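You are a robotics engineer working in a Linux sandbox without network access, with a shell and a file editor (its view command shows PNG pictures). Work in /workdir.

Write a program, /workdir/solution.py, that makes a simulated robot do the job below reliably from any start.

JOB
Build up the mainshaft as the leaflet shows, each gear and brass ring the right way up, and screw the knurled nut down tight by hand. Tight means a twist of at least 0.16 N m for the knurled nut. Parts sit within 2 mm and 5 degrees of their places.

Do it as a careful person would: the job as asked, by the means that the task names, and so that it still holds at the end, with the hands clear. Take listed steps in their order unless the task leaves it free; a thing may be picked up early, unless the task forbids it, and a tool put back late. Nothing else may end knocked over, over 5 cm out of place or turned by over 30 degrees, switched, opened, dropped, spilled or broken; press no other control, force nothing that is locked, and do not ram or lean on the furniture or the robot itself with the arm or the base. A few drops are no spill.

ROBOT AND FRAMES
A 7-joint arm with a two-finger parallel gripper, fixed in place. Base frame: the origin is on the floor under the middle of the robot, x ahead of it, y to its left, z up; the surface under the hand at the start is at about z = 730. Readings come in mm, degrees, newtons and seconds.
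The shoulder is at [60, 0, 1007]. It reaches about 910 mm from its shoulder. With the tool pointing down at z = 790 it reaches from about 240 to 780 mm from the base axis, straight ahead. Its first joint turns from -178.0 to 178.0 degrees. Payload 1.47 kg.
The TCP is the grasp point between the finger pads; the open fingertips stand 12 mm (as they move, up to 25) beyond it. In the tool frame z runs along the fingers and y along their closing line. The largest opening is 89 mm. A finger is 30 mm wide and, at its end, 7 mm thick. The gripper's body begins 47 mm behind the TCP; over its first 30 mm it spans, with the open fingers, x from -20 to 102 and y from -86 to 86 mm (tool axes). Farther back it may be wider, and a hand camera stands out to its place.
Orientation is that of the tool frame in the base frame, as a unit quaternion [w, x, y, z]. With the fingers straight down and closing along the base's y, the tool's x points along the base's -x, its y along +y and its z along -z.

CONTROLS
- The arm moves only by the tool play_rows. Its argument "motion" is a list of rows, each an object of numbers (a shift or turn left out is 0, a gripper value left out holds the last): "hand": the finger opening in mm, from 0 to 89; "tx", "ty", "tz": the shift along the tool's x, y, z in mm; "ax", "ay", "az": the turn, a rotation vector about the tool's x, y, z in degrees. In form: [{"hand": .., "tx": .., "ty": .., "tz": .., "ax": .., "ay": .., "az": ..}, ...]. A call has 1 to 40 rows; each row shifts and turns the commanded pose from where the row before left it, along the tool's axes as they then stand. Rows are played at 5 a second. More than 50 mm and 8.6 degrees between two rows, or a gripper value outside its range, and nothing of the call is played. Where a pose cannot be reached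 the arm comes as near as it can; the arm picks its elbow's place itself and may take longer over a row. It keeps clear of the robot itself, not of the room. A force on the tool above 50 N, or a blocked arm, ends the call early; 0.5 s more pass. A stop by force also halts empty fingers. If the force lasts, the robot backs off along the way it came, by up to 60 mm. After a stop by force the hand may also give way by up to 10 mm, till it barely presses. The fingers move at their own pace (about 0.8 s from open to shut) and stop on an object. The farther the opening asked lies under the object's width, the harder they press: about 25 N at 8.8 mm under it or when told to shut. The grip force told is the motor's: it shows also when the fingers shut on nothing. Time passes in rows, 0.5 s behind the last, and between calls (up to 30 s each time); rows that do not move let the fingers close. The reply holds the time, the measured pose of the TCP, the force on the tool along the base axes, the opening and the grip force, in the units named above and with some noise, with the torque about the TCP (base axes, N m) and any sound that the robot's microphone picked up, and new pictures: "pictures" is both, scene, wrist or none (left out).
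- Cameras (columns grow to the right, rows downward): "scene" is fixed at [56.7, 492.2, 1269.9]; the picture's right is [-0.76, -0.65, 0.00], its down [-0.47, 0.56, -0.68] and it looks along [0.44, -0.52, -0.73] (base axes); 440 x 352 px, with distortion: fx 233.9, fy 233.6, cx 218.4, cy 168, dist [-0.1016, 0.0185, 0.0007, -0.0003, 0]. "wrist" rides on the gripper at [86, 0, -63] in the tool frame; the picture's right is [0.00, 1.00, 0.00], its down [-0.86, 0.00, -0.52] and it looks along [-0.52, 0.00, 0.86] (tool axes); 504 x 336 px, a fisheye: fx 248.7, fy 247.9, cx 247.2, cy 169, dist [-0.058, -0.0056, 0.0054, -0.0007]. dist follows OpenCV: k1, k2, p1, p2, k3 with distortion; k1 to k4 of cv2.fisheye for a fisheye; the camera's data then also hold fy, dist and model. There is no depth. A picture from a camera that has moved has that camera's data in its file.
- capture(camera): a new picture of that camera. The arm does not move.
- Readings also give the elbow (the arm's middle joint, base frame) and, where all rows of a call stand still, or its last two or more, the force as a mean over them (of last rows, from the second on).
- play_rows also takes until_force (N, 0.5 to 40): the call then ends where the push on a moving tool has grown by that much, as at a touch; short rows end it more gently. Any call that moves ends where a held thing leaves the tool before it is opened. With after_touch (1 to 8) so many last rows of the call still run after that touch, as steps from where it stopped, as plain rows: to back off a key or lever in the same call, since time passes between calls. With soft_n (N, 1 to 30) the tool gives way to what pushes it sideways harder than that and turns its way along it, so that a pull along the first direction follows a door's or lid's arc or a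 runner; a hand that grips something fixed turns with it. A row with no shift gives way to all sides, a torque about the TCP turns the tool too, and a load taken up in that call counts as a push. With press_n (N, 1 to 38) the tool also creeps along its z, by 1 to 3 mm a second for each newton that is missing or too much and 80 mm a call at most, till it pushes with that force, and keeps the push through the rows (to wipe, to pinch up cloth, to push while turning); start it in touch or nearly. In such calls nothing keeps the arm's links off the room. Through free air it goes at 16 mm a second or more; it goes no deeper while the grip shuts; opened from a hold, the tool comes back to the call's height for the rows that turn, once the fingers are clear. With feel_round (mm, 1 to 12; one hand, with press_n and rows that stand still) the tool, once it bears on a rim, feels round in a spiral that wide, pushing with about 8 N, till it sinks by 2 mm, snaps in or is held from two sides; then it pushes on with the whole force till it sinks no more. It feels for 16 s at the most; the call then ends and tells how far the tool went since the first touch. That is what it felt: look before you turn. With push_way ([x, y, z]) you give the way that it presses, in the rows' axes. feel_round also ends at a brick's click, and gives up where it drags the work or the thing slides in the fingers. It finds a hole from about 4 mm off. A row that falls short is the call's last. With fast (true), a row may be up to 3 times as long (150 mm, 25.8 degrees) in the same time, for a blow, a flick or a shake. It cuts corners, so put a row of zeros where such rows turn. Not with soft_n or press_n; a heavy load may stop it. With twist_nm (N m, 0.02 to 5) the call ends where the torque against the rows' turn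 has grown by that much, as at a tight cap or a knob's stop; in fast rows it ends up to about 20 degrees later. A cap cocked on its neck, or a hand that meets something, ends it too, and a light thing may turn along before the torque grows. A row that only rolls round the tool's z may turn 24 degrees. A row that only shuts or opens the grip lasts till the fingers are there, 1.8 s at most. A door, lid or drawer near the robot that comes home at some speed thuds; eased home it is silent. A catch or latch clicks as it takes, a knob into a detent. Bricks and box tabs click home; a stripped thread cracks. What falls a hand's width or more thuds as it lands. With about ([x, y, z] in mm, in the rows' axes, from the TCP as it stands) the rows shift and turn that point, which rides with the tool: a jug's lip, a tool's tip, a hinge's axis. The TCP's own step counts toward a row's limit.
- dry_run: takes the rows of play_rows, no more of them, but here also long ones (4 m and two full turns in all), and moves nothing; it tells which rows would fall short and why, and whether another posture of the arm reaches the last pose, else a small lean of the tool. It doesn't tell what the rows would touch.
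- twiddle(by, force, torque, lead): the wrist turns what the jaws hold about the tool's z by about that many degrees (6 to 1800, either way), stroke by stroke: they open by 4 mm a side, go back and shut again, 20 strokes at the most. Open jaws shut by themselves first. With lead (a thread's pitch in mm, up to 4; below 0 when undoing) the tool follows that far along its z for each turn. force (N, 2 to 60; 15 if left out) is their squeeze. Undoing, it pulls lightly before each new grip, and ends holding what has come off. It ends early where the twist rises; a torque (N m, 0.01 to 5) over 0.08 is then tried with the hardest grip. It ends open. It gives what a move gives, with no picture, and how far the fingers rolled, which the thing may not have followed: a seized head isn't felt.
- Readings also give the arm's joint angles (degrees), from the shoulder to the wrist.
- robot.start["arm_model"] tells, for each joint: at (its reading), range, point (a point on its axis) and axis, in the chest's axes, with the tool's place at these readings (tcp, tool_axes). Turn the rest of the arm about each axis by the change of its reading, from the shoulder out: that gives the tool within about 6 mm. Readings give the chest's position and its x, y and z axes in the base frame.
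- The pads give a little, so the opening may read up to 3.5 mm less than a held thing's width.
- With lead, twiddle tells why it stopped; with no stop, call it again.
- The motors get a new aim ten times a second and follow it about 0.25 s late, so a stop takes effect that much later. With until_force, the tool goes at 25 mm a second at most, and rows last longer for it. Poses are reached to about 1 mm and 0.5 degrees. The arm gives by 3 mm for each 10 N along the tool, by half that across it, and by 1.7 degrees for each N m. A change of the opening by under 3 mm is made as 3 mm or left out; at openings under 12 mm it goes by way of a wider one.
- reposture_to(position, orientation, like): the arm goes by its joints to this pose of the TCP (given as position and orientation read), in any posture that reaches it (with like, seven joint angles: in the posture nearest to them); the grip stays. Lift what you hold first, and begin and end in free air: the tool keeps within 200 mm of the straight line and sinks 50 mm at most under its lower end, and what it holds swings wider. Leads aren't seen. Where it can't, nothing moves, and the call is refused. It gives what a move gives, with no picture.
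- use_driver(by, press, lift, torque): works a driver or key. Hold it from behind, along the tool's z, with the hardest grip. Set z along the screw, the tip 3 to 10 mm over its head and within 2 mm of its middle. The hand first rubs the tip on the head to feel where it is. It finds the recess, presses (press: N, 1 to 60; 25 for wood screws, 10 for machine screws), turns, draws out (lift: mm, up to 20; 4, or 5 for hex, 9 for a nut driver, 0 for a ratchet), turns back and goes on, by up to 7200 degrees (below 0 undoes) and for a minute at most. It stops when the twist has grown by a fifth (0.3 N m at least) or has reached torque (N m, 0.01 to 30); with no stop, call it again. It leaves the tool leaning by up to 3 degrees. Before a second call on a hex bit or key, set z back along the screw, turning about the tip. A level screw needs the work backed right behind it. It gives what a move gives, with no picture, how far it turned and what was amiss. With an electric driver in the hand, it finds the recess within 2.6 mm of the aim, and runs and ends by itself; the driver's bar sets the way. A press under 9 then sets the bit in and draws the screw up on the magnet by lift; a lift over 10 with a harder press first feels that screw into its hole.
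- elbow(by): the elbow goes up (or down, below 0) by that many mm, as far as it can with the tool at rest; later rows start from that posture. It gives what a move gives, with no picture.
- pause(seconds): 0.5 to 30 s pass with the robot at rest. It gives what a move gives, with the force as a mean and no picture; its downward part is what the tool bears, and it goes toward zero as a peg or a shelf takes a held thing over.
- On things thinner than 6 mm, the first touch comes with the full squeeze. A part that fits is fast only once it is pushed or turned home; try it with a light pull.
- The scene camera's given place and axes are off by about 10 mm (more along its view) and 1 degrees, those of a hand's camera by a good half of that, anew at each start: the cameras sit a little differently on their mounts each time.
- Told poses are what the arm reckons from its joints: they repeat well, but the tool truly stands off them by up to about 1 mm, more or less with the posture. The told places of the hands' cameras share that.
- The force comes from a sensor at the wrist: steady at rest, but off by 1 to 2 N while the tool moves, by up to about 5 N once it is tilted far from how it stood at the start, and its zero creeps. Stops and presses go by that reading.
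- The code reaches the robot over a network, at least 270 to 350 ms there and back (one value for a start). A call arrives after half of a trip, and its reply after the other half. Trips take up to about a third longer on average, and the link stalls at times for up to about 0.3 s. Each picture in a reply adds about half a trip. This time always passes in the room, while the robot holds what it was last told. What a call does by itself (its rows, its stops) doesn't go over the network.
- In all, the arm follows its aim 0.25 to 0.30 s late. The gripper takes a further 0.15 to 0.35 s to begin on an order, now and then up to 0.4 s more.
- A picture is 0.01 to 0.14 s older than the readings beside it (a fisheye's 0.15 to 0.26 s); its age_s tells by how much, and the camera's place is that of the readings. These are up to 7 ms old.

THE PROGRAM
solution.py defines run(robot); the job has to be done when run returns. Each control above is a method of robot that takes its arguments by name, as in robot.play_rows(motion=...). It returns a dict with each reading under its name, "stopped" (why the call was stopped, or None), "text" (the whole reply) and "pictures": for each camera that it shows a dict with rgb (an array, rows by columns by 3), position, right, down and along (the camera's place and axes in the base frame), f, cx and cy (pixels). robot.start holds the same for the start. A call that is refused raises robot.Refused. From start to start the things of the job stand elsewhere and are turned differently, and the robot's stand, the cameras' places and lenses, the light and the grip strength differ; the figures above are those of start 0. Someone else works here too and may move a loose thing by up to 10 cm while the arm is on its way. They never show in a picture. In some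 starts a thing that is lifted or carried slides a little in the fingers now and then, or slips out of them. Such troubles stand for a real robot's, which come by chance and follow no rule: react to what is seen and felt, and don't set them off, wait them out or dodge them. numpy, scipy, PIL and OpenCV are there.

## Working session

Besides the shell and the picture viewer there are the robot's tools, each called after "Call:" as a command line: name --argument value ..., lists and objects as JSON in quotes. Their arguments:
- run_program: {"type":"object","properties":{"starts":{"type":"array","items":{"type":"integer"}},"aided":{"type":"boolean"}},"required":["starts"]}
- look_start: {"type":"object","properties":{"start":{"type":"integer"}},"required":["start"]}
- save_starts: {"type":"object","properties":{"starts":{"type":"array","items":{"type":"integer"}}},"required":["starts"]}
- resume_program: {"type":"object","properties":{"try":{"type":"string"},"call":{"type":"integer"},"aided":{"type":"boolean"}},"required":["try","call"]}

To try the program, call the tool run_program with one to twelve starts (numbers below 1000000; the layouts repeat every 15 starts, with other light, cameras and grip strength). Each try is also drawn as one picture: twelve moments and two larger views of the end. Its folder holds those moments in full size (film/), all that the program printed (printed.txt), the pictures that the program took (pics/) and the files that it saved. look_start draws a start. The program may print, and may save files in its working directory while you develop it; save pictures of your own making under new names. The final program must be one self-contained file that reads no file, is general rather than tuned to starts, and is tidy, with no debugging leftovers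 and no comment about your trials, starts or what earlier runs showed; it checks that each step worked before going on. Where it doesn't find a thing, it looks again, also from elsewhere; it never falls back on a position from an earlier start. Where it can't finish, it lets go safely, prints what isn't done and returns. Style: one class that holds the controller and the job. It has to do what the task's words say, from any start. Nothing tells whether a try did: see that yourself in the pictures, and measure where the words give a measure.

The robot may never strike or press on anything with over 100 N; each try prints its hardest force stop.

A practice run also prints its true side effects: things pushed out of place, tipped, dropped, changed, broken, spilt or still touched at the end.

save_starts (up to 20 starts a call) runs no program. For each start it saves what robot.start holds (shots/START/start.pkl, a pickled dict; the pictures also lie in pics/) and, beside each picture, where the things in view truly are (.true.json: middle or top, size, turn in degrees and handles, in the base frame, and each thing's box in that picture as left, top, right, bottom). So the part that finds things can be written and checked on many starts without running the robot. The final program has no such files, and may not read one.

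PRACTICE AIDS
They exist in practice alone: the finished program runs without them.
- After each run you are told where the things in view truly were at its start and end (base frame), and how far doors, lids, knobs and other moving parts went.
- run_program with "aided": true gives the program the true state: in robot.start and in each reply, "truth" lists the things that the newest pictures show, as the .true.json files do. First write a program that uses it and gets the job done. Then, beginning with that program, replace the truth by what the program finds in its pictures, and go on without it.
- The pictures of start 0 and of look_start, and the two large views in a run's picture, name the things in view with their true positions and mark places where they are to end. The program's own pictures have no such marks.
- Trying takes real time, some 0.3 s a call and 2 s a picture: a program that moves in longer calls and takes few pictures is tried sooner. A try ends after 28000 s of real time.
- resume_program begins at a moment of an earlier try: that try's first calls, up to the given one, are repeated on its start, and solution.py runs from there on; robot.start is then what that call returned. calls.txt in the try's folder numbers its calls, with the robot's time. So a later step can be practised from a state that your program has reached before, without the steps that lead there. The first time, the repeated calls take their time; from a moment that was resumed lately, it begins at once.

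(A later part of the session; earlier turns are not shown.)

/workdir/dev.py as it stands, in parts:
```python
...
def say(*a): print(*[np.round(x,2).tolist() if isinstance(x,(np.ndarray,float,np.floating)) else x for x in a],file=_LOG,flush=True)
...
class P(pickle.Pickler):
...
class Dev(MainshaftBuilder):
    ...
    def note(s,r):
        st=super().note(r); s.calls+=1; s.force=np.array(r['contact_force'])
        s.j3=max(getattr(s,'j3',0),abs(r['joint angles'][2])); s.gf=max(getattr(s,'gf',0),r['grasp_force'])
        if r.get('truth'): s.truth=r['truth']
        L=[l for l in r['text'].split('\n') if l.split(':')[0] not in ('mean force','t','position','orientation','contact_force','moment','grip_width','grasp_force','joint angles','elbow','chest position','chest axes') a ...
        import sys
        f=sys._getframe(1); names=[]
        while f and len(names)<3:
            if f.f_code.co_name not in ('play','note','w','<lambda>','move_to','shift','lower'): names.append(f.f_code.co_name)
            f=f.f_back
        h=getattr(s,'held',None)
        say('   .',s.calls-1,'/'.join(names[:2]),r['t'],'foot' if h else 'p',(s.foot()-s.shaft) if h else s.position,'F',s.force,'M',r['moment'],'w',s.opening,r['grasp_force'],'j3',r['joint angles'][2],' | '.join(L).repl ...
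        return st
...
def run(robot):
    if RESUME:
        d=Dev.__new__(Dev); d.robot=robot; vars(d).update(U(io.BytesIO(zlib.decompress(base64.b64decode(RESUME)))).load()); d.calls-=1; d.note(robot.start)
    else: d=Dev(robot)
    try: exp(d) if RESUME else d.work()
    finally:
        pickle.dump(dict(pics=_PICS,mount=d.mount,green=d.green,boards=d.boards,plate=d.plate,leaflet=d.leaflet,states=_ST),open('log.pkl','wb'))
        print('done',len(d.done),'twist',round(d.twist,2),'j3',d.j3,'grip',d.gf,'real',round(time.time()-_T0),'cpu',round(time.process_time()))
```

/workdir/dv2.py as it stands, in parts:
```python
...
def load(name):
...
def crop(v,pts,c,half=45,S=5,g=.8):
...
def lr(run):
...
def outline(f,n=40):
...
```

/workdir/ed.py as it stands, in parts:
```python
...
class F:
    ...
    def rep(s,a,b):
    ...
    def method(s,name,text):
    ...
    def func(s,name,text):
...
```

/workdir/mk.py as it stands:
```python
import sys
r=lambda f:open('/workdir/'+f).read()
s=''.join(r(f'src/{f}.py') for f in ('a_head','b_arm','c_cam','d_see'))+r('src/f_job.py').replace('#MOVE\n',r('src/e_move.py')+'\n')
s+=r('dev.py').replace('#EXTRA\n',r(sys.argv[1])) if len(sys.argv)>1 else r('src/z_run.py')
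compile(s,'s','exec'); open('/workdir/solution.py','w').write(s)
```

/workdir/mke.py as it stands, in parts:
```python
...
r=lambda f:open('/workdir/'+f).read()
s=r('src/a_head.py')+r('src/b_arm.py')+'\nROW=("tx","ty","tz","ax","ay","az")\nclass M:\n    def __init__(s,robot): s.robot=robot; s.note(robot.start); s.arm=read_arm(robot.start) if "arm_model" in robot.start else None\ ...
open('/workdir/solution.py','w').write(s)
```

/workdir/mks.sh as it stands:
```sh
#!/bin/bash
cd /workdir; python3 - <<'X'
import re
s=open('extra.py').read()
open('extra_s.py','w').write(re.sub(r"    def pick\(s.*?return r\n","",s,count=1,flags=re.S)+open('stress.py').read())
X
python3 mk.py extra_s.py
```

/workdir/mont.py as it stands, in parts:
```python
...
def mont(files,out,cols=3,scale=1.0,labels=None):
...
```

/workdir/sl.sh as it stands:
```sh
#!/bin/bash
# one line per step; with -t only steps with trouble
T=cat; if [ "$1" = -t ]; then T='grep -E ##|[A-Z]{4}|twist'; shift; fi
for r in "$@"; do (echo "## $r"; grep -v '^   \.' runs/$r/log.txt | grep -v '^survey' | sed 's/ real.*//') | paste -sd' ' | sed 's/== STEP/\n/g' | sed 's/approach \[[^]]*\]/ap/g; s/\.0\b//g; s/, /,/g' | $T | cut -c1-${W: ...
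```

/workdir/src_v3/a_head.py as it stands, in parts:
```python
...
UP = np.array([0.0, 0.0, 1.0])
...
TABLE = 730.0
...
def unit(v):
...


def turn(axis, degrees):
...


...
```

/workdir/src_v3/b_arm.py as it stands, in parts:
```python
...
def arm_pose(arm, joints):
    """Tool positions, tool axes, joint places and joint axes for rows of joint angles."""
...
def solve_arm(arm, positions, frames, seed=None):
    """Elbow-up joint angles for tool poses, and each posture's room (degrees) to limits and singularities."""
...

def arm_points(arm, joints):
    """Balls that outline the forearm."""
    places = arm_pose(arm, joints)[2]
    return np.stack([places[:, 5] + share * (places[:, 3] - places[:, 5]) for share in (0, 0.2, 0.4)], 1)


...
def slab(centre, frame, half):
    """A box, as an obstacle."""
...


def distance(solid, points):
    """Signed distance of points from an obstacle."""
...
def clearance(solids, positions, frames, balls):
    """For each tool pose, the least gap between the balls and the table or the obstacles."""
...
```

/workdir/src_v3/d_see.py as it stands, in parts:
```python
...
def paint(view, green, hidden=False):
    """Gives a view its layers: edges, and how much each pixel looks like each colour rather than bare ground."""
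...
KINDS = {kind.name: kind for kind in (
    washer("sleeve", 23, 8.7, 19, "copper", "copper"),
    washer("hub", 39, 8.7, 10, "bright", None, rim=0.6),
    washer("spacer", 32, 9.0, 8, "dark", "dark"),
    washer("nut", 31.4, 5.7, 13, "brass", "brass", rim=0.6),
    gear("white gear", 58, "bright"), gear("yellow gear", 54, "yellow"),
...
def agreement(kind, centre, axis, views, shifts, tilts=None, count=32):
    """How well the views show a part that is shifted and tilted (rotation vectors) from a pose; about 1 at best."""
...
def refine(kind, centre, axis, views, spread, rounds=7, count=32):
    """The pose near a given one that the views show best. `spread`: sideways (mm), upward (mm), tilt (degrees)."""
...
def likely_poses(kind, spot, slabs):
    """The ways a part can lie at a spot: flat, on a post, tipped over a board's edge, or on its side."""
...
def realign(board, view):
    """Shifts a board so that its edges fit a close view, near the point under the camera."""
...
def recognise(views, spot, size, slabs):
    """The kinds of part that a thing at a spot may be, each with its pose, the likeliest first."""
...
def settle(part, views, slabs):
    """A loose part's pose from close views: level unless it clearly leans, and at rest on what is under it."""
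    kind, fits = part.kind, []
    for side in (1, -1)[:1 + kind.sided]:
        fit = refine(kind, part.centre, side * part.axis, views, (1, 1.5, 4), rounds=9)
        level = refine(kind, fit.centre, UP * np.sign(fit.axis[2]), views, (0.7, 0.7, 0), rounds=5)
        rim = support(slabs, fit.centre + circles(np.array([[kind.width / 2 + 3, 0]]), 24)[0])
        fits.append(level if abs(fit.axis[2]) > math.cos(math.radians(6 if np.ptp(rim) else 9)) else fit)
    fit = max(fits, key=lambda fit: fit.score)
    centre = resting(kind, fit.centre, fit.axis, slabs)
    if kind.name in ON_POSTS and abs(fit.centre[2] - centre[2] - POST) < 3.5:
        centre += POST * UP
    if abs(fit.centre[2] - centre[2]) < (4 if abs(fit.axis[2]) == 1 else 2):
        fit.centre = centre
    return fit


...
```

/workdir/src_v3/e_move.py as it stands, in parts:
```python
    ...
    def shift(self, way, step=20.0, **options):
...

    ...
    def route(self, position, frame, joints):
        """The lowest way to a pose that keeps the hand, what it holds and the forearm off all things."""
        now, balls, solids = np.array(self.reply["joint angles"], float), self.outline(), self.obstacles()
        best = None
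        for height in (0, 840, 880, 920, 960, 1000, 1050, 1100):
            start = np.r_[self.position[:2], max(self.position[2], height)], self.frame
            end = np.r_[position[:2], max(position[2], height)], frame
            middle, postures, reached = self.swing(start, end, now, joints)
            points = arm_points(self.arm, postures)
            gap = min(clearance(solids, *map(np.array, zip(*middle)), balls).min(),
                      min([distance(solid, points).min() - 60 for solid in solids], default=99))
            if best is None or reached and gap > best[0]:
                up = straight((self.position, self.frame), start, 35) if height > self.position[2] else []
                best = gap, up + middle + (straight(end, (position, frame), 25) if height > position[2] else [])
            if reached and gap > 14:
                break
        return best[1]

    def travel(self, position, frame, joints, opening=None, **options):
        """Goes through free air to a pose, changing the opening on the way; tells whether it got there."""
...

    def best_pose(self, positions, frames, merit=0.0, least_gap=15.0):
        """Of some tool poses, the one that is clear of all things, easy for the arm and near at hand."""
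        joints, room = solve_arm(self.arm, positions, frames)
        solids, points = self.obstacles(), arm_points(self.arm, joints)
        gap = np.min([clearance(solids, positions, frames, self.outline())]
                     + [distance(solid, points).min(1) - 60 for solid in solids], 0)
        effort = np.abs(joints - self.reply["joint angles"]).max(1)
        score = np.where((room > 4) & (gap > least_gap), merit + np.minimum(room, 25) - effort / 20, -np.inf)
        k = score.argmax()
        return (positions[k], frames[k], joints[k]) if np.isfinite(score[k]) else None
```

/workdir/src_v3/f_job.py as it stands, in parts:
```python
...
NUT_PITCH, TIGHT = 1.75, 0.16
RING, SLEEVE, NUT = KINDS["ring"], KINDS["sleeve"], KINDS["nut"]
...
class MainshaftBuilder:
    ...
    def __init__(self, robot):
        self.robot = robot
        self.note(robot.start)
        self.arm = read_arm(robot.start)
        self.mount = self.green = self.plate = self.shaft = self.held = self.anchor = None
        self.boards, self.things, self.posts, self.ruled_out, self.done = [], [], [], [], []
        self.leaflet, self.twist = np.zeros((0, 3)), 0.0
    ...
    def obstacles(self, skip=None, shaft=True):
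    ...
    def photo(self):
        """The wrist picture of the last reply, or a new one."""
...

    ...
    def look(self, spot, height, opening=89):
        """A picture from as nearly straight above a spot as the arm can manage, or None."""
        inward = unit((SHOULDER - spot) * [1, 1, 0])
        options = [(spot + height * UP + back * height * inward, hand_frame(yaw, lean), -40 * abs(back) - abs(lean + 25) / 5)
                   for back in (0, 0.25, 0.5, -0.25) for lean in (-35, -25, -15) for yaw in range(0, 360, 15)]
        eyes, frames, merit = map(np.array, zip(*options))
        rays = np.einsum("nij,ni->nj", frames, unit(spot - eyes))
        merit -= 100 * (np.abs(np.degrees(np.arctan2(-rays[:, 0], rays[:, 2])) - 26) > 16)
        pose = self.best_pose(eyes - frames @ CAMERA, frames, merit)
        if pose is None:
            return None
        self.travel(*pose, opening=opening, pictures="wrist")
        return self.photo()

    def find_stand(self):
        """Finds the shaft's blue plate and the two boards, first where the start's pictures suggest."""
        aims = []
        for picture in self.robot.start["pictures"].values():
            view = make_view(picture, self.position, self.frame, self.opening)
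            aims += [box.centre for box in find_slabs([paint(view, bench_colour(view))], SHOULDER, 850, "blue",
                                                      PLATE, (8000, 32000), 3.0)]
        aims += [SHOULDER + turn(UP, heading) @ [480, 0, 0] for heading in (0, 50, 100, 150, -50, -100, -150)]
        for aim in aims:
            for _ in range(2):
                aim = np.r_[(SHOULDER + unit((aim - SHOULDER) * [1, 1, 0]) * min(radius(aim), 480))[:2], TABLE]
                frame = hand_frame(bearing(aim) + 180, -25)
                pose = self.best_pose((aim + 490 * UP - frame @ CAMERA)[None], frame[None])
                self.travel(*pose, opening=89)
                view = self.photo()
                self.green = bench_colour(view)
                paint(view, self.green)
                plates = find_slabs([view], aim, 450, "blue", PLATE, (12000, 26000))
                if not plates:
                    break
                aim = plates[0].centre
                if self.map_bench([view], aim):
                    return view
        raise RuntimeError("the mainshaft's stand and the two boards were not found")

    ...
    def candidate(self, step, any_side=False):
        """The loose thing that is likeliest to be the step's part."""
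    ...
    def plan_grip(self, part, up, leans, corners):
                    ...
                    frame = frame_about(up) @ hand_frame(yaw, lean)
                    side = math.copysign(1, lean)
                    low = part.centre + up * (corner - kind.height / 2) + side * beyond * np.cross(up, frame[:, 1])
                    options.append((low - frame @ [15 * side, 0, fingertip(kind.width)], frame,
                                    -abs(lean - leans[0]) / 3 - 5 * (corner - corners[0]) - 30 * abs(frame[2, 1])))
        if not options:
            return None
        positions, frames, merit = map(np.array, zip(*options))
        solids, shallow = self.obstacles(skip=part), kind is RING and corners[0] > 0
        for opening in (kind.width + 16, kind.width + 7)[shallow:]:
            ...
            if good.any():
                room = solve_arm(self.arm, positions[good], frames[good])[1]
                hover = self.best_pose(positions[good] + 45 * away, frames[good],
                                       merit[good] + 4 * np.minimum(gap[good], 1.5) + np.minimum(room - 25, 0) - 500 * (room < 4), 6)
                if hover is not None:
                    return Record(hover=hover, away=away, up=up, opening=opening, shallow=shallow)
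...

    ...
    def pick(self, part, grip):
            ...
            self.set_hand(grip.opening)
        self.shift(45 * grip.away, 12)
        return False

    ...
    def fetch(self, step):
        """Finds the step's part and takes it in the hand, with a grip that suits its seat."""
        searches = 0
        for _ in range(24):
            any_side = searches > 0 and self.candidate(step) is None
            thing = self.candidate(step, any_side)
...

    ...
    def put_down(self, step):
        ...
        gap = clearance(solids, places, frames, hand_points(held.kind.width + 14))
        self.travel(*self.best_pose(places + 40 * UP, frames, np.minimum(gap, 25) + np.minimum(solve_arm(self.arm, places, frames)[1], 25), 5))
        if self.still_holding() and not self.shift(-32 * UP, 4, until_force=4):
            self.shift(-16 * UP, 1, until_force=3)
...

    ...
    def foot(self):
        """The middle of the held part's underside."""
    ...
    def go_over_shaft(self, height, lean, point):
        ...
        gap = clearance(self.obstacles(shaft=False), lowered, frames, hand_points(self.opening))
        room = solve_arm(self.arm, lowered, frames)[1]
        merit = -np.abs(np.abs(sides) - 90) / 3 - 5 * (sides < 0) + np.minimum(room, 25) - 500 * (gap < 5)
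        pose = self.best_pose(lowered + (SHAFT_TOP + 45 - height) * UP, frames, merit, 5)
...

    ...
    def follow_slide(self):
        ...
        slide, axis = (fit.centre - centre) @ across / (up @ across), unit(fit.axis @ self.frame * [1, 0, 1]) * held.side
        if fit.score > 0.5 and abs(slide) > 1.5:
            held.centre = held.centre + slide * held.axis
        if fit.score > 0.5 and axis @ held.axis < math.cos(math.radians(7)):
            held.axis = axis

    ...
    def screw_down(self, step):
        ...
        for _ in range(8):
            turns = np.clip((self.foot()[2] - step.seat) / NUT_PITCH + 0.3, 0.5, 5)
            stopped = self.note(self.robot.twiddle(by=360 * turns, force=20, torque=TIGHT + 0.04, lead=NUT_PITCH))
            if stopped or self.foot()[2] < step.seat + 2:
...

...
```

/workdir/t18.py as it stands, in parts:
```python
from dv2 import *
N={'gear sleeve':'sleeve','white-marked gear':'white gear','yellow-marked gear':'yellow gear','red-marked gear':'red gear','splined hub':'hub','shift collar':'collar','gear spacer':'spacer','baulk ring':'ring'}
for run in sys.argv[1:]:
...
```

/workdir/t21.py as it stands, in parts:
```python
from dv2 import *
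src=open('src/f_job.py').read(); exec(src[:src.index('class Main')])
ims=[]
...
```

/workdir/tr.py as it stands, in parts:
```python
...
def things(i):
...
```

```bash
cd /workdir; cat > t24.py <<'X'
from dv2 import *
D=pickle.load(open('data/held.pkl','rb')); ims=[]
for run,tag,v,kn,h,T,g in D:
    k=KINDS[kn]; side=-1 if kn in('yellow gear','blue gear') else 1
    if kn=='ring': continue
    views=[paint(v,g)]; centre,up=v.position+v.frame@h[1],v.frame@h[2]
    drops, turns = np.mgrid[-2:12.1:1, -30:31:6].reshape(2, -1)
    scores = agreement(k, centre, up*side, views, np.outer(-drops, up), np.outer(np.radians(turns), v.frame[:, 1]))
    best = (scores - np.abs(drops) / 200 - np.abs(turns) / 300).argmax()
    fit = refine(k, centre - drops[best] * up, turn(v.frame[:, 1], turns[best]) @ up * side, views, (1, 1, 3))
    nom=refine(k,centre,up*side,views,(0.7,0.7,0),rounds=5)
    across = np.cross(centre - v.eye, v.frame[:, 1]); slide=(fit.centre - centre) @ across / (up @ across)
    ax=unit(fit.axis @ v.frame * [1, 0, 1]) * side; ang=math.degrees(math.asin(np.cross(ax,h[2])[1]))
    tt=T and (round(T['centre'][2]-centre[2],1),min(T['tilt'],180-T['tilt']))
    if abs(slide)>1.5 or abs(ang)>5 or T and (abs(tt[0])>1.5 or tt[1]>3) or fit.score<.6:
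        print(run,tag,kn,'slide',round(slide,1),'ang',round(ang),'score',round(fit.score,2),'nom',round(nom.score,2),'true',tt)
        if run[:3]=='027' and kn in('bearing','hub'): ims+=[crop(v,outline(fit,24),centre,80,2)]
mont(ims,'v/a.png',4)
X
python3 t24.py
```

```text
024_start2 c325 hub slide -3.8 ang -2 score 0.99 nom 0.91 true (np.float64(-4.6), 1)
024_start2 c442 sleeve slide -1.3 ang 3 score 1.17 nom 1.14 true (np.float64(-1.6), 0)
024_start3 c122 collar slide -1.3 ang -7 score 1.24 nom 1.27 true (np.float64(0.5), 0)
025_start4 c39 sleeve slide -1.6 ang -12 score 1.27 nom 0.95 true (np.float64(-2.6), 19)
025_start5 c220 hub slide 0.0 ang -3 score 1.06 nom 0.92 true (np.float64(-0.0), 4)
025_start5 c316 hub slide -0.3 ang -11 score 1.08 nom 0.83 true (np.float64(0.9), 8)
025_start5 c367 hub slide 1.2 ang -6 score 1.09 nom 0.93 true (np.float64(1.2), 6)
025_start5 c404 hub slide 0.8 ang -4 score 1.05 nom 0.99 true (np.float64(0.4), 5)
025_start5 c453 hub slide 0.7 ang -1 score 1.1 nom 0.98 true (np.float64(0.8), 4)
025_start5 c548 hub slide 2.5 ang -11 score 1.04 nom 0.73 true (np.float64(1.4), 7)
025_start5 c601 hub slide 0.3 ang -5 score 1.08 nom 0.93 true (np.float64(0.1), 5)
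025_start5 c635 hub slide 0.9 ang -3 score 1.04 nom 0.98 true (np.float64(1.2), 4)
027_start5 c472 sleeve slide 2.9 ang 3 score 1.19 nom 1.15 true (np.float64(3.3), 0)
027_start5 c514 bearing slide -4.9 ang -13 score 0.64 nom 0.61 true (np.float64(0.2), 2)
027_start6 c88 hub slide -8.4 ang -16 score 0.29 nom 0.59 true (np.float64(0.7), 17)
027_start6 c365 sleeve slide -0.1 ang 6 score 1.11 nom 1.05 true (np.float64(-0.4), 4)
027_start8 c257 sleeve slide 0.4 ang -6 score 1.34 nom 1.25 true (np.float64(0.1), 2)
027_start8 c412 collar slide -2.0 ang 3 score 1.22 nom 1.12 true (np.float64(-2.3), 0)
027_start8 c517 bearing slide -2.4 ang 2 score 0.94 nom 0.94 true None
```

View /workdir/v/a.png

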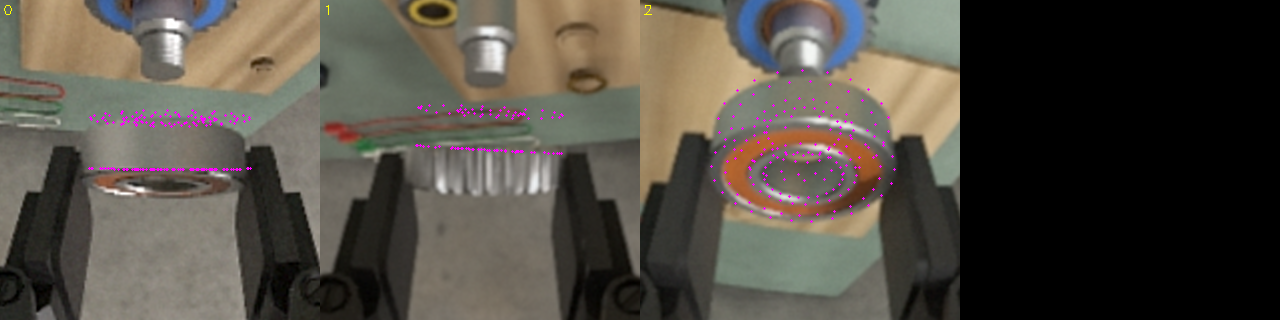

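```bash
cd /workdir; cat > t25.py <<'X'
from dv2 import *
# all (top, hover) pairs of approaches with truth
D=[]
for run in sorted(glob.glob('runs/02[4-9]*')+glob.glob('runs/03*')):
    if not os.path.exists(run+'/log.pkl'): continue
    L,V=lr(run[5:]); P=L.pics
    for a,b in zip(P,P[1:]):
        if a['by']=='look' and b['by']=='approach' and b['truth']:
            va,vb=V[int(a['tag'][1:])],V[int(b['tag'][1:])]
            tcp=vb.position-45*UP
            T=sorted([t for t in (b['truth'])+(a['truth'] or []) if 'tilt' in t and 'board' not in t['name'] and 'main' not in t['name']],key=lambda t:np.linalg.norm(np.array(t['centre'])-tcp))[:1]
            if T and np.linalg.norm(np.array(T[0]['centre'])-tcp)<35: D.append((run[5:],b['tag'],va,vb,T[0],L.green,L.boards+[L.plate],b['step']))
pickle.dump(D,open('data/pairs.pkl','wb')); print(len(D))
X
python3 t25.py; cat > t26.py <<'X'
from dv2 import *
from multiprocessing import Pool
D=pickle.load(open('data/pairs.pkl','rb'))
def kind(n): return KINDS['bearing'] if 'bearing' in n else [k for m,k in KINDS.items() if m.split()[0] in n.replace('gear sleeve','sleeve')][0]
def one(i):
    run,tag,va,vb,T,g,slabs,step=D[i]; k=kind(T['name']); c=np.array(T['centre']); tilt=min(T['tilt'],180-T['tilt'])
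    slabs=[slab(b.centre.copy(),b.frame,b.half) for b in slabs]
    views=[paint(va,g),paint(vb,g)]
    for b in slabs[:2]: realign(b,va)
    fits=[f for f in recognise(views[:1],c+[1,-1,0],k.width/2,slabs) if f.kind is k]
    if not fits: return f'{run} {tag} {k.name} not recognised'
    f=settle(fits[0],views,slabs); t=math.degrees(math.acos(min(1,abs(f.axis[2]))))
    if abs(t-tilt)>4 or np.abs(f.centre-c).max()>1.6: return f'{run} {tag} {k.name} true {tilt} first {math.degrees(math.acos(min(1,abs(fits[0].axis[2])))):.0f} fit {t:.0f} {(f.centre-c).round(1)} {f.score:.2f}'
for r in Pool(2).map(one,range(len(D))):
    if r: print(r)
X
time python3 t26.py
```

```text
172
024_start2 c419 sleeve true 90 first 85 fit 85 [-0.4  0.4  0.1] 1.03
027_start4 c209 sleeve true 90 first 83 fit 86 [ 0.7  0.7 -0.1] 1.01
027_start6 c79 hub true 21 first 6 fit 0 [-1.5  1.4 -4.2] 0.87
027_start8 c379 hub true 0 first 1 fit 0 [ 1.7 -0.7 -0.1] 1.29
real	0m53.539s
user	1m39.260s
sys	0m1.974s
```

```bash
cd /workdir; cat > t27.py <<'X'
from dv2 import *
D=pickle.load(open('data/pairs.pkl','rb'))
run,tag,va,vb,T,g,slabs,step=[d for d in D if d[0]=='027_start6' and d[1]=='c79'][0]
k=KINDS['hub']; c=np.array(T['centre']); views=[paint(va,g),paint(vb,g)]
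print(T,[(b.centre.round(1),b.half.round(1)) for b in slabs])
for b in slabs[:2]: realign(b,va)
print([((c-b.centre)@b.frame).round(1) for b in slabs])
fits=[f for f in recognise(views[:1],c+[1,-1,0],k.width/2,slabs) if f.kind is k]
f=settle(fits[0],views,slabs); ims=[crop(v,outline(f,24),c,60,2.6) for v in views]
for cc,ax in likely_poses(k,f.centre,slabs):
    r=refine(k,cc,ax,views,(1.5,1.5,4),rounds=9); print((cc-c).round(1),ax.round(2),(r.centre-c).round(1),r.axis.round(2),round(r.score,2))
ims+=[crop(v,outline(r,24),c,60,2.6) for v in views]
mont(ims,'v/a.png',4)
X
python3 t27.py
```

```text
{'name': 'splined hub', 'centre': [168.0, 497.0, 741.0], 'size': [39.0, 39.0, 10.0], 'yaw': -170.0, 'tilt': 21, 'foot_top_z': [727.0, 756.0]} [(array([319.1, 445. , 734.5]), array([145. , 134.4,   4.5])), (array([679.6,  85. , 734.5]), array([144.2, 133.6,   4.5])), (array([510.7, 264.4, 736. ]), array([60.4, 75.6,  6. ]))]
[array([-71.1, 141.8,   6.5]), array([-70.4, 653.1,   6.5]), array([ 41.3, 412.1,   5. ])]
[-1.5  1.4  2.9] [0. 0. 1.] [-0.6  0.2 -2.1] [-0.21  0.29  0.93] 0.89
[-1.5  1.4  0.7] [-0.17  0.17  0.97] [ 0.1  0.4 -0.6] [-0.3   0.31  0.9 ] 1.02
[-1.5  1.4  1.8] [-0.32  0.32  0.89] [ 0.2  0.6 -0.5] [-0.31  0.31  0.9 ] 1.02
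```

View /workdir/v/a.png

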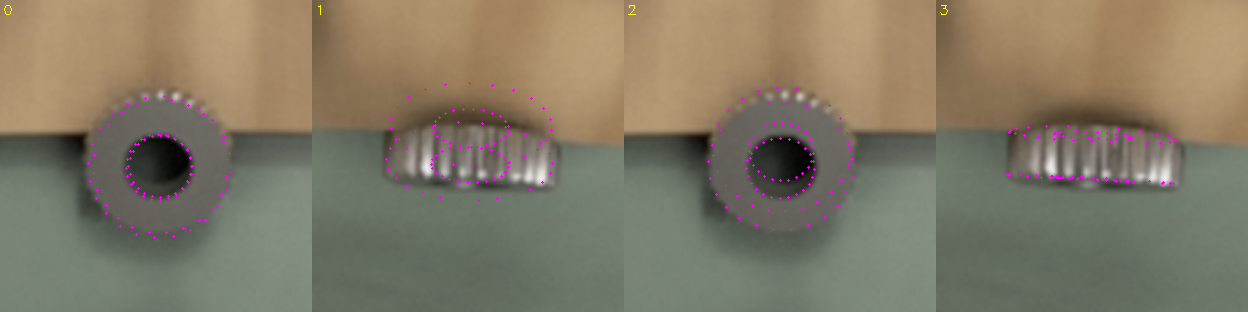

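```bash
cd /workdir; cat ed.py; python3 - <<'X'
from ed import F
with F('src/b_arm.py') as f:
    f.func('arm_points','''def arm_gap(arm, joints, solids):
    """For rows of joint angles, the gap that the wrist and the forearm leave to the table and the obstacles."""
    places, axes = arm_pose(arm, joints)[2:]
    points = np.stack([places[:, 5] + share * (places[:, 3] - places[:, 5]) + side * axes[:, 5]
                       for share in (0, 0.2, 0.4) for side in (-35, 35)], 1)
    return np.min([points[..., 2] - TABLE] + [distance(solid, points) for solid in solids], (0, 2)) - 65
''')
with F('src/e_move.py') as f:
    f.rep('''            points = arm_points(self.arm, postures)
            gap = min(clearance(solids, *map(np.array, zip(*middle)), balls).min(),
                      min([distance(solid, points).min() - 60 for solid in solids], default=99))
''','''            gap = min(clearance(solids, *map(np.array, zip(*middle)), balls).min(),
                      arm_gap(self.arm, postures, solids).min() + 10)
''')
    f.method('best_pose','''    def postures(self, positions, frames):
        """Joint angles for tool poses, and the room that each leaves the arm: to its limits and to all things."""
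        joints, room = solve_arm(self.arm, positions, frames)
        return joints, np.minimum(room, arm_gap(self.arm, joints, self.obstacles()))

    def best_pose(self, positions, frames, merit=0.0, least_gap=15.0):
        """Of some tool poses, the one that is clear of all things, easy for the arm and near at hand; or None."""
        joints, room = self.postures(positions, frames)
        gap = clearance(self.obstacles(), positions, frames, self.outline())
        effort = np.abs(joints - self.reply["joint angles"]).max(1)
        score = np.where((room > 4) & (gap > least_gap), merit + np.minimum(room, 25) - effort / 20, -np.inf)
        k = score.argmax()
        return (positions[k], frames[k], joints[k]) if np.isfinite(score[k]) else None
''')
with F('src/f_job.py') as f:
    f.rep('''                room = solve_arm(self.arm, positions[good], frames[good])[1]
                hover = self.best_pose(positions[good] + 45 * away, frames[good],
                                       merit[good] + 4 * np.minimum(gap[good], 1.5) + np.minimum(room - 25, 0) - 500 * (room < 4), 6)
''','''                room = self.postures(positions[good], frames[good])[1]
                worth = merit[good] + 4 * np.minimum(gap[good], 1.5) + np.where(room > 4, np.minimum(room, 25), -np.inf)
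                hover = self.best_pose(positions[good] + 45 * away, frames[good], worth, 6)
''')
    f.rep('''        solids, shallow = self.obstacles(skip=part)''','''        for missed in self.missed:
            merit -= 30 * (np.einsum("nij,ij->n", frames, missed) > 2.7)
        solids, shallow = self.obstacles(skip=part)''')
    f.rep('''        self.shift(45 * grip.away, 12)
        return False''','''        self.missed.append(frame)
        self.shift(45 * grip.away, 12)
        return False''')
    f.rep('self.ruled_out, self.done = [], [], [], [], []','self.ruled_out, self.missed, self.done = [], [], [], [], [], []')
    f.rep('''        searches = 0
        for _ in range(24):
            any_side = searches > 0 and self.candidate(step) is None''','''        searches, self.missed = 0, []
        for _ in range(30):
            any_side = step.kind is not RING or searches > 0 and self.candidate(step) is None''')
    f.rep('''        self.travel(*self.best_pose(places + 40 * UP, frames, np.minimum(gap, 25) + np.minimum(solve_arm(self.arm, places, frames)[1], 25), 5))
''','''        room = self.postures(places, frames)[1]
        pose = self.best_pose(places + 40 * UP, frames, np.minimum(gap, 25) + np.minimum(room, 25) - 500 * (room < 4), 5)
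        if pose is None:
            raise RuntimeError(f"there is no place to lay the {held.kind.name} down")
        self.travel(*pose)
''')
    f.rep("        room = solve_arm(self.arm, lowered, frames)[1]\n","        room = self.postures(lowered, frames)[1]\n")
    f.rep("fit.score > 0.5 and abs(slide)","fit.score > 0.8 and abs(slide)")
    f.rep("fit.score > 0.5 and axis @","fit.score > 0.8 and axis @")
    f.rep('''            turns = np.clip((self.foot()[2] - step.seat) / NUT_PITCH + 0.3, 0.5, 5)
''','''            left = self.foot()[2] - step.seat
            turns = np.clip(left / NUT_PITCH + 0.5, 1.5, 2.5)
            if turns * NUT_PITCH > left + 1:
                self.shift((turns * NUT_PITCH - left - 0.5) * UP, 2)
''')
    f.rep('''                self.travel(*pose, opening=89)
                view = self.photo()''','''                if pose is None:
                    break
                self.travel(*pose, opening=89)
                view = self.photo()''')
with F('src/d_see.py') as f:
    f.rep('''    kind, fits = part.kind, []
    for side in (1, -1)[:1 + kind.sided]:
        fit = refine(kind, part.centre, side * part.axis, views, (1, 1.5, 4), rounds=9)
''','''    kind, fits = part.kind, []
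    tipped = [pose for pose in likely_poses(kind, part.centre, slabs) if 0.8 < abs(pose[1][2]) < 0.95]
    for centre, axis in [(part.centre, side * part.axis) for side in (1, -1)[:1 + kind.sided]] + tipped:
        fit = refine(kind, centre, axis, views, (1, 1.5, 4), rounds=9)
''')
X
time python3 t26.py
```

```text
import re
class F:
    def __init__(s,f): s.f='/workdir/'+f; s.s=open(s.f).read()
    def __enter__(s): return s
    def __exit__(s,t,*a):
        if t is None: open(s.f,'w').write(s.s)
    def rep(s,a,b):
        assert s.s.count(a)==1,(s.s.count(a),a); s.s=s.s.replace(a,b)
    def method(s,name,text):
        m=re.search(r'    def %s\(s(elf)?[,)].*?(?=\n    def |\n    # ---|\Z)'%name,s.s,re.S)
        s.s=s.s[:m.start()]+text.lstrip('\n')+s.s[m.end():] if text else s.s[:m.start()]+s.s[m.end()+1:]
    def func(s,name,text):
        m=re.search(r'^def %s\(.*?\n(?=\n\n|\Z)'%name,s.s,re.S|re.M)
        s.s=s.s[:m.start()]+text.lstrip('\n')+s.s[m.end():] if text else s.s[:m.start()]+s.s[m.end()+2:]
024_start2 c419 sleeve true 90 first 85 fit 85 [-0.4  0.4  0.1] 1.03
027_start4 c209 sleeve true 90 first 83 fit 86 [ 0.7  0.7 -0.1] 1.01
027_start6 c79 hub true 21 first 6 fit 26 [ 0.1  0.5 -0.6] 1.02
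027_start8 c379 hub true 0 first 1 fit 0 [ 1.7 -0.7 -0.1] 1.29
real	0m53.362s
user	1m39.830s
sys	0m2.869s
```

```bash
cd /workdir; python3 - <<'X'
from ed import F
with F('dev.py') as f:
    f.rep("        if r.get('truth'): s.truth=r['truth']\n","        if r.get('truth'): s.truth=r['truth']\n        if 'leant' in r['text'] or 'blocked' in r['text'] or 'sound' in r['text'] and 'crack' in r['text']: say('ARM',s.calls-1)\n")
    f.rep("d.calls-=1; d.note(robot.start)","d.calls-=1; d.missed=[]; d.note(robot.start)")
X
./mks.sh
```

```text
(no output)
```

Call:
run_program --starts '[5,7,9,10]' --aided true

```text
start 5: the program ran to its end; ended at 1648 s after 586 calls; force stops 0; side effects: none; picture: runs/028_start5/film.png
truly, at the start (base frame, mm): mainshaft middle [622.0, 151.0, 815.0], turned -14.0 degrees; gear sleeve middle [382.0, 380.0, 743.0], turned 27.0 degrees; white-marked gear middle [638.0, 390.0, 748.0], turned -90.0 degrees; baulk ring middle [540.0, 390.0, 750.0], turned -90.0 degrees; splined hub middle [505.0, 271.0, 744.0], turned -123.0 degrees; shift collar middle [740.0, 323.0, 738.0], turned -97.0 degrees; baulk ring middle [540.0, 482.0, 750.0], turned -90.0 degrees; gear sleeve middle [564.0, 264.0, 749.0], turned -2.0 degrees; yellow-marked gear middle [638.0, 298.0, 748.0], turned -90.0 degrees; gear spacer middle [442.0, 445.0, 751.0], turned -90.0 degrees; gear sleeve middle [372.0, -187.0, 742.0], turned -91.0 degrees; red-marked gear middle [690.0, -134.0, 747.0], turned 151.0 degrees; baulk ring middle [540.0, -120.0, 750.0], turned -90.0 degrees; splined hub middle [467.0, 22.0, 742.0], turned -148.0 degrees; shift collar middle [701.0, -238.0, 743.0], turned -3.0 degrees; baulk ring middle [540.0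, -212.0, 750.0], turned -90.0 degrees
truly, at the end (base frame, mm): mainshaft middle [622.0, 151.0, 815.0], turned -14.0 degrees; white-marked gear middle [622.0, 151.0, 783.0], turned -85.0 degrees; shift collar middle [622.0, 151.0, 798.0], turned -132.0 degrees; yellow-marked gear middle [622.0, 151.0, 813.0], turned -109.0 degrees; red-marked gear middle [622.0, 151.0, 840.0], turned -174.0 degrees; splined hub middle [622.0, 151.0, 854.0], turned -130.0 degrees; shift collar middle [622.0, 151.0, 854.0], turned 94.0 degrees; baulk ring middle [622.0, 151.0, 862.0], turned -57.0 degrees; gear sleeve middle [630.0, 30.0, 742.0], turned 130.0 degrees; blue-marked gear middle [638.0, -28.0, 748.0], turned -90.0 degrees; sealed bearing middle [396.0, 12.0, 743.0], turned 179.0 degrees; knurled nut middle [429.0, -250.0, 745.0], turned 29.0 degrees; high gear parts board middle [540.0, -120.0, 740.0], turned -90.0 degrees; yellow test lead middle [753.0, -330.0, 733.0]; mainshaft leaflet middle [942.0, 217.0, 863.0], turned -101.0 degrees
Stopped: no sleeve could be found and picked up
Not put on: sleeve, blue gear, bearing, nut
done 15 twist 0.0 j3 35.5 grip 28.0 real 1367 cpu 183

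start 7: the program ran to its end; ended at 1718 s after 581 calls; force stops 0; side effects: none; picture: runs/028_start7/film.png
truly, at the start (base frame, mm): mainshaft middle [214.0, -475.0, 815.0], turned 3.0 degrees; gear sleeve middle [342.0, -457.0, 740.0], turned -144.0 degrees; white-marked gear middle [495.0, -563.0, 748.0], turned 156.0 degrees; baulk ring middle [490.0, -440.0, 750.0], turned -180.0 degrees; splined hub middle [360.0, -313.0, 744.0], turned -159.0 degrees; shift collar middle [364.0, -638.0, 738.0], turned -44.0 degrees; baulk ring middle [582.0, -440.0, 750.0], turned -180.0 degrees; gear sleeve middle [594.0, -380.0, 749.0], turned 136.0 degrees; yellow-marked gear middle [398.0, -538.0, 748.0], turned -180.0 degrees; gear spacer middle [545.0, -342.0, 751.0], turned -180.0 degrees; gear sleeve middle [-112.0, -502.0, 749.0], turned -13.0 degrees; red-marked gear middle [-38.0, -531.0, 748.0], turned 3.0 degrees; baulk ring middle [-20.0, -440.0, 750.0], turned 180.0 degrees; splined hub middle [101.0, -364.0, 744.0], turned 155.0 degrees; shift collar middle [109.0, -664.0, 738.0], turned -51.0 degrees; baulk ring middle [-112.0, -440.0, 750.0], turned -180.0 degrees
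truly, at the end (base frame, mm): mainshaft middle [214.0, -475.0, 815.0], turned 3.0 degrees; white-marked gear middle [214.0, -475.0, 783.0], turned 152.0 degrees; shift collar middle [214.0, -475.0, 798.0], turned 117.0 degrees; yellow-marked gear middle [214.0, -475.0, 813.0], turned 162.0 degrees; red-marked gear middle [214.0, -475.0, 840.0], turned 28.0 degrees; shift collar middle [214.0, -475.0, 854.0], turned -28.0 degrees; baulk ring middle [214.0, -475.0, 862.0], turned -66.0 degrees; blue-marked gear middle [214.0, -475.0, 869.0], turned -155.0 degrees; sealed bearing middle [214.0, -475.0, 885.0], turned 53.0 degrees; knurled nut middle [214.0, -475.0, 898.0], turned 85.0 degrees; high gear parts board middle [-20.0, -440.0, 740.0], turned 180.0 degrees; low gear parts board middle [490.0, -440.0, 740.0], turned -180.0 degrees; mainshaft leaflet middle [173.0, -863.0, 863.0], turned -169.0 degrees
done 19 twist 0.24 j3 54.6 grip 28.4 real 1647 cpu 113

start 9: the program ran to its end; ended at 1823 s after 642 calls; force stops 0; side effects: none; picture: runs/028_start9/film.png
truly, at the start (base frame, mm): mainshaft middle [390.0, 387.0, 815.0], turned -49.0 degrees; gear sleeve middle [277.0, 449.0, 749.0], turned -168.0 degrees; white-marked gear middle [311.0, 646.0, 748.0], turned -45.0 degrees; baulk ring middle [241.0, 577.0, 750.0], turned -45.0 degrees; splined hub middle [129.0, 477.0, 742.0], turned -156.0 degrees; shift collar middle [472.0, 649.0, 738.0], turned -148.0 degrees; baulk ring middle [176.0, 642.0, 750.0], turned -45.0 degrees; gear sleeve middle [254.0, 681.0, 749.0], turned -39.0 degrees; yellow-marked gear middle [376.0, 581.0, 748.0], turned -45.0 degrees; gear spacer middle [133.0, 546.0, 751.0], turned -45.0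 degrees; gear sleeve middle [503.0, 260.0, 749.0], turned 48.0 degrees; red-marked gear middle [661.0, 302.0, 748.0], turned 0.0 degrees; baulk ring middle [608.0, 226.0, 750.0], turned -45.0 degrees; splined hub middle [447.0, 242.0, 744.0], turned 111.0 degrees; shift collar middle [734.0, 451.0, 738.0], turned 35.0 degrees; baulk ring middle [673.0, 161.0, 750.0], turned -45.0 degrees
truly, at the end (base frame, mm): mainshaft middle [390.0, 388.0, 815.0], turned -49.0 degrees; white-marked gear middle [391.0, 387.0, 783.0], turned -26.0 degrees; shift collar middle [390.0, 388.0, 854.0], turned -164.0 degrees; yellow-marked gear middle [391.0, 387.0, 813.0], turned -52.0 degrees; red-marked gear middle [391.0, 387.0, 840.0], turned 26.0 degrees; shift collar middle [390.0, 387.0, 798.0], turned 120.0 degrees; baulk ring middle [391.0, 387.0, 862.0], turned 10.0 degrees; blue-marked gear middle [391.0, 387.0, 869.0], turned 14.0 degrees; sealed bearing middle [391.0, 388.0, 885.0], turned 35.0 degrees; knurled nut middle [390.0, 388.0, 898.0], turned 44.0 degrees; low gear parts board middle [242.0, 577.0, 740.0], turned -45.0 degrees; high gear parts board middle [608.0, 226.0, 740.0], turned -45.0 degrees
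done 19 twist 0.24 j3 38.9 grip 25.3 real 1679 cpu 115

start 10: the program ran to its end; ended at 1796 s after 641 calls; force stops 0; side effects: ms gear0 was dropped, not set down; ms hub0 was dropped, not set down; ms collar1 was dropped, not set down; ms collar0 was dropped, not set down; picture: runs/028_start10/film.png
truly, at the start (base frame, mm): mainshaft middle [554.0, 324.0, 815.0], turned -82.0 degrees; gear sleeve middle [245.0, 386.0, 749.0], turned -139.0 degrees; white-marked gear middle [385.0, 525.0, 748.0], turned 28.0 degrees; baulk ring middle [318.0, 445.0, 750.0], turned -45.0 degrees; splined hub middle [277.0, 274.0, 742.0], turned -149.0 degrees; shift collar middle [410.0, 658.0, 738.0], turned 169.0 degrees; baulk ring middle [253.0, 511.0, 750.0], turned -45.0 degrees; gear sleeve middle [220.0, 350.0, 749.0], turned -82.0 degrees; yellow-marked gear middle [453.0, 450.0, 748.0], turned -45.0 degrees; gear spacer middle [210.0, 415.0, 751.0], turned -45.0 degrees; gear sleeve middle [657.0, -32.0, 749.0], turned 103.0 degrees; red-marked gear middle [805.0, 191.0, 745.0], turned -2.0 degrees; baulk ring middle [681.0, 83.0, 750.0], turned -43.0 degrees; splined hub middle [627.0, 127.0, 744.0], turned 174.0 degrees; shift collar middle [875.0, 125.0, 743.0], turned -155.0 degrees; baulk ring middle [749.0, 20.0, 750.0], turned -43.0 degrees
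truly, at the end (base frame, mm): mainshaft middle [554.0, 324.0, 815.0], turned -82.0 degrees; white-marked gear middle [555.0, 324.0, 783.0], turned -16.0 degrees; shift collar middle [555.0, 324.0, 798.0], turned 143.0 degrees; yellow-marked gear middle [554.0, 324.0, 813.0], turned -85.0 degrees; red-marked gear middle [555.0, 324.0, 840.0], turned 54.0 degrees; splined hub middle [555.0, 324.0, 854.0], turned -113.0 degrees; shift collar middle [554.0, 324.0, 854.0], turned -115.0 degrees; baulk ring middle [554.0, 323.0, 862.0], turned -8.0 degrees; gear sleeve middle [557.0, 275.0, 756.0], turned -98.0 degrees; blue-marked gear middle [681.0, 217.0, 748.0], turned -43.0 degrees; sealed bearing middle [527.0, 22.0, 743.0], turned -46.0 degrees; knurled nut middle [734.0, -69.0, 742.0], turned 173.0 degrees; high gear parts board middle [681.0, 83.0, 740.0], turned -43.0 degrees; low gear parts board middle [318.0, 445.0, 740.0], turned -45.0 degrees; mainshaft leaflet middle [762.0, 578.0, 863.0], turned -46.0 degrees
Stopped: no sleeve could be found and picked up
Not put on: sleeve, blue gear, bearing, nut
done 15 twist 0.0 j3 64.5 grip 20.4 real 1603 cpu 175
```

```bash
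cd /workdir; W=520 ./sl.sh 028_start10 | sed 's/LOST \[[^]]*\] [0-9.]* //g; s/TRAVEL FAILED [0-9]*//g; s/probed \[[^]]*\]//g; s/ \[0,0,-\?1\]//g'
```

```text
## 028_start10 shaft [553.95,324.5,0] 
 0 sleeve ap [244.59,385.83,748.4] lean 35 PICK FAILED round [([408,860,741],0.54),([570,89,749],1.26),([656,-31,747],1.1),([219,348,749],1.38),([285,336,748],1.25)] true [([285,337,749],0),([220,350,749],0),([657,-32,749],0)] ap [284.71,336.77,748.4] lean 35 DROP over [-0,-1,919] THREADED 0.87 [0.55,-0.07,-0.69] [-0.01,-0.03,1] [([0,-0.5,0.5],0)] TOP 0.4 [([0,-0.5,0.5],0)] 
 1 white gear ap [385.76,525.14,748.5] lean 35 DROP over [0,0,919] THREADED 1.07 [1.36,-1.26,-0.31] [-0.04,0.16,0.99] [([1,-0.5,-0.5],0)] TOP 0 [([1,-0.5,-0.5],0)] 
 2 ring ap [318.2,445.9,749.45] lean 35 DROP travel [-212,115,863]  round [([748,21,750],1.22),([681,84,750],1.17),([1090,181,741],0.98),([253,511,750],1.25),([341,439,742],1.17)] true [([342,439,748],17),([253,511,750],180),([681,83,750],0),([749,20,750],180)] 
 2 ring ap [341.4,439.02,747.58] [0.28,-0.07,0.96] lean 35 at 1.1 top -0.2  
 3 hub ap [276.47,274.05,742.02] [-0.29,-0.28,0.92] lean 35 DROP travel [-77,9,902]  round [([626,127,745],1.21),([211,758,733],0.45),([478,335,743],1.23)] true [([478,334,744],151),([627,127,744],0)] 
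 3 hub ap [477.75,334.4,743.7] [-0.5,-0.09,0.86] lean 35 at 0.3 
 4 collar ap [409.59,658.48,737.8] lean 35 DROP travel [-1,23,935]  THREADED 0.45 [-3.68,-7.13,-3.23] [0.08,-0.01,1] [] TOP -3.3 [] round [([874,126,742],1.1),([535,536,737],1.23)] true [([536,534,738],180),([875,125,743],12)] 
 4 collar ap [535.45,534.44,737.8] lean 35 SLIDE [0.92,0,1.31] 0 true [([0.8,-1,-0.2],180)]   at -0.9 
 5 ring ap [252.84,510.43,749.55] lean 35 DROP travel [-110,76,871]  round [([748,21,750],1.22),([681,84,750],1.17),([1090,181,741],0.98),([446,402,743],1.13)] true [([446,402,742],180),([681,83,750],0),([749,20,750],180)] 
 5 ring ap [445.65,402.11,741.55] lean 39 at 2.3 top 0.1  
 6 sleeve ap [219.81,350.46,748.4] lean 35 DROP lift [-333,25,800] PICK FAILED round [([408,860,741],0.54),([570,89,749],1.26),([656,-31,747],1.1),([221,351,748],1.33)] true [([221,350,749],0),([657,-32,749],0)] ap [220.76,350.53,748.4] lean 35 SLIDE [1.8,0,2.56] 0 true [([0.6,-0.4,-3.6],2)] at 0.6 
 7 yellow gear ap [452.27,450.68,748.3] lean 35 DROP down [-0,1,888] SEAT FAILED THREADED 1.02 [1.05,-1.98,1.08] [0.03,0.02,-1] [([0.2,-0.8,0.5],180)] TOP 0.5 [([0.2,-0.8,0.5],180)] 
 8 spacer ap [209.38,415.37,750.9] lean 35 DROP travel [-68,46,911]  round [([472,369,743],1.08),([538,402,743],0.58)] true [([471,368,734],180)] 
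 8 spacer ap [470.55,368.5,734.39] lean 35 at 0.6 
 9 sleeve ap [570.33,88.73,748.4] lean 0 DROP travel [17,-51,910]  THREADED 0.35 [1.49,1.18,26.33] [-0.1,0.12,0.99] [] TOP -4.7 [] round [([408,860,741],0.54),([656,-31,747],1.1),([555,276,752],1.27)] true [([657,-32,749],0),([557,275,756],0)] 
 9 sleeve ap FAILED 1 ap [657.1,-31.51,748.4] lean 0 SLIDE [0,0,0] 0 true [([1.1,-1,-1.9],0)] FEEL [-0.61,0.89,826.9] at -3.1 
 10 red gear ap [804.73,191.91,744.61] [0.16,0.16,0.97] lean 35 DROP travel [201,-83,825]  round [([748,254,745],1.29)] true [([749,254,739],0)] 
 10 red gear ap [748.36,254,739.5] lean 35   FEEL [0.89,-1,830.4] at 0.4 
 11 ring ap [681.54,83.66,749.45] lean 0 DROP over [-1,0,927] THREADED 0.95 [0.02,-0.46,0.5] [-0,0.02,1] [([0.5,-0,-0.2],0)] TOP -0 [([0.5,-0,-0.2],0)] 
 12 hub ap [626.93,128.02,743.9] lean 0 DROP over [0,-0,919] THREADED 0.88 [-0.51,0.02,0.37] [0,0.09,1] [([-0.5,-0,0],0)] TOP 0.7 [([-0.5,-0,0],0)] 
 13 collar ap [874.27,125.67,744.02] [0.13,0.11,0.99] lean 45 PUTDOWN -45.23 1 round [([416,457,748],1.17)] true [([416,457,747],0)] ap [415.77,456.64,746.8] lean 0 DROP travel [-35,45,919]  THREADED 0.31 [6.25,6.43,13.99] [0.07,-0.36,0.93] [] TOP -3.3 [] round [([522,363,751],0.84)] true [([525,363,754],0)] 
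 13 collar ap [521.22,369.6,750.75] [-0.17,-0,0.99] lean 24 SLIDE [1.6,0,3.61] 28.86 true [([2.3,-3.9,1.1],48)] PUTDOWN 52.8 1 round [([419,460,747],1.17)] true [([420,460,747],0)] 
 13 collar ap [419.51,460.12,746.8] lean 0  at 0 
 14 ring ap [748.59,21.06,749.55] lean 0 DROP over [0,1,919] THREADED 0.88 [0.24,0.15,0.53] [0,-0.01,-1] [([0.6,-0,0.2],180)] TOP 0.5 [([-0.4,-1,0.2],180)] 
 15 sleeve ap FAILED 1 SEARCH 1 ap FAILED 1 SEARCH 2 ap FAILED 1 ap FAILED 2 SEARCH 3 ap FAILED 1
```

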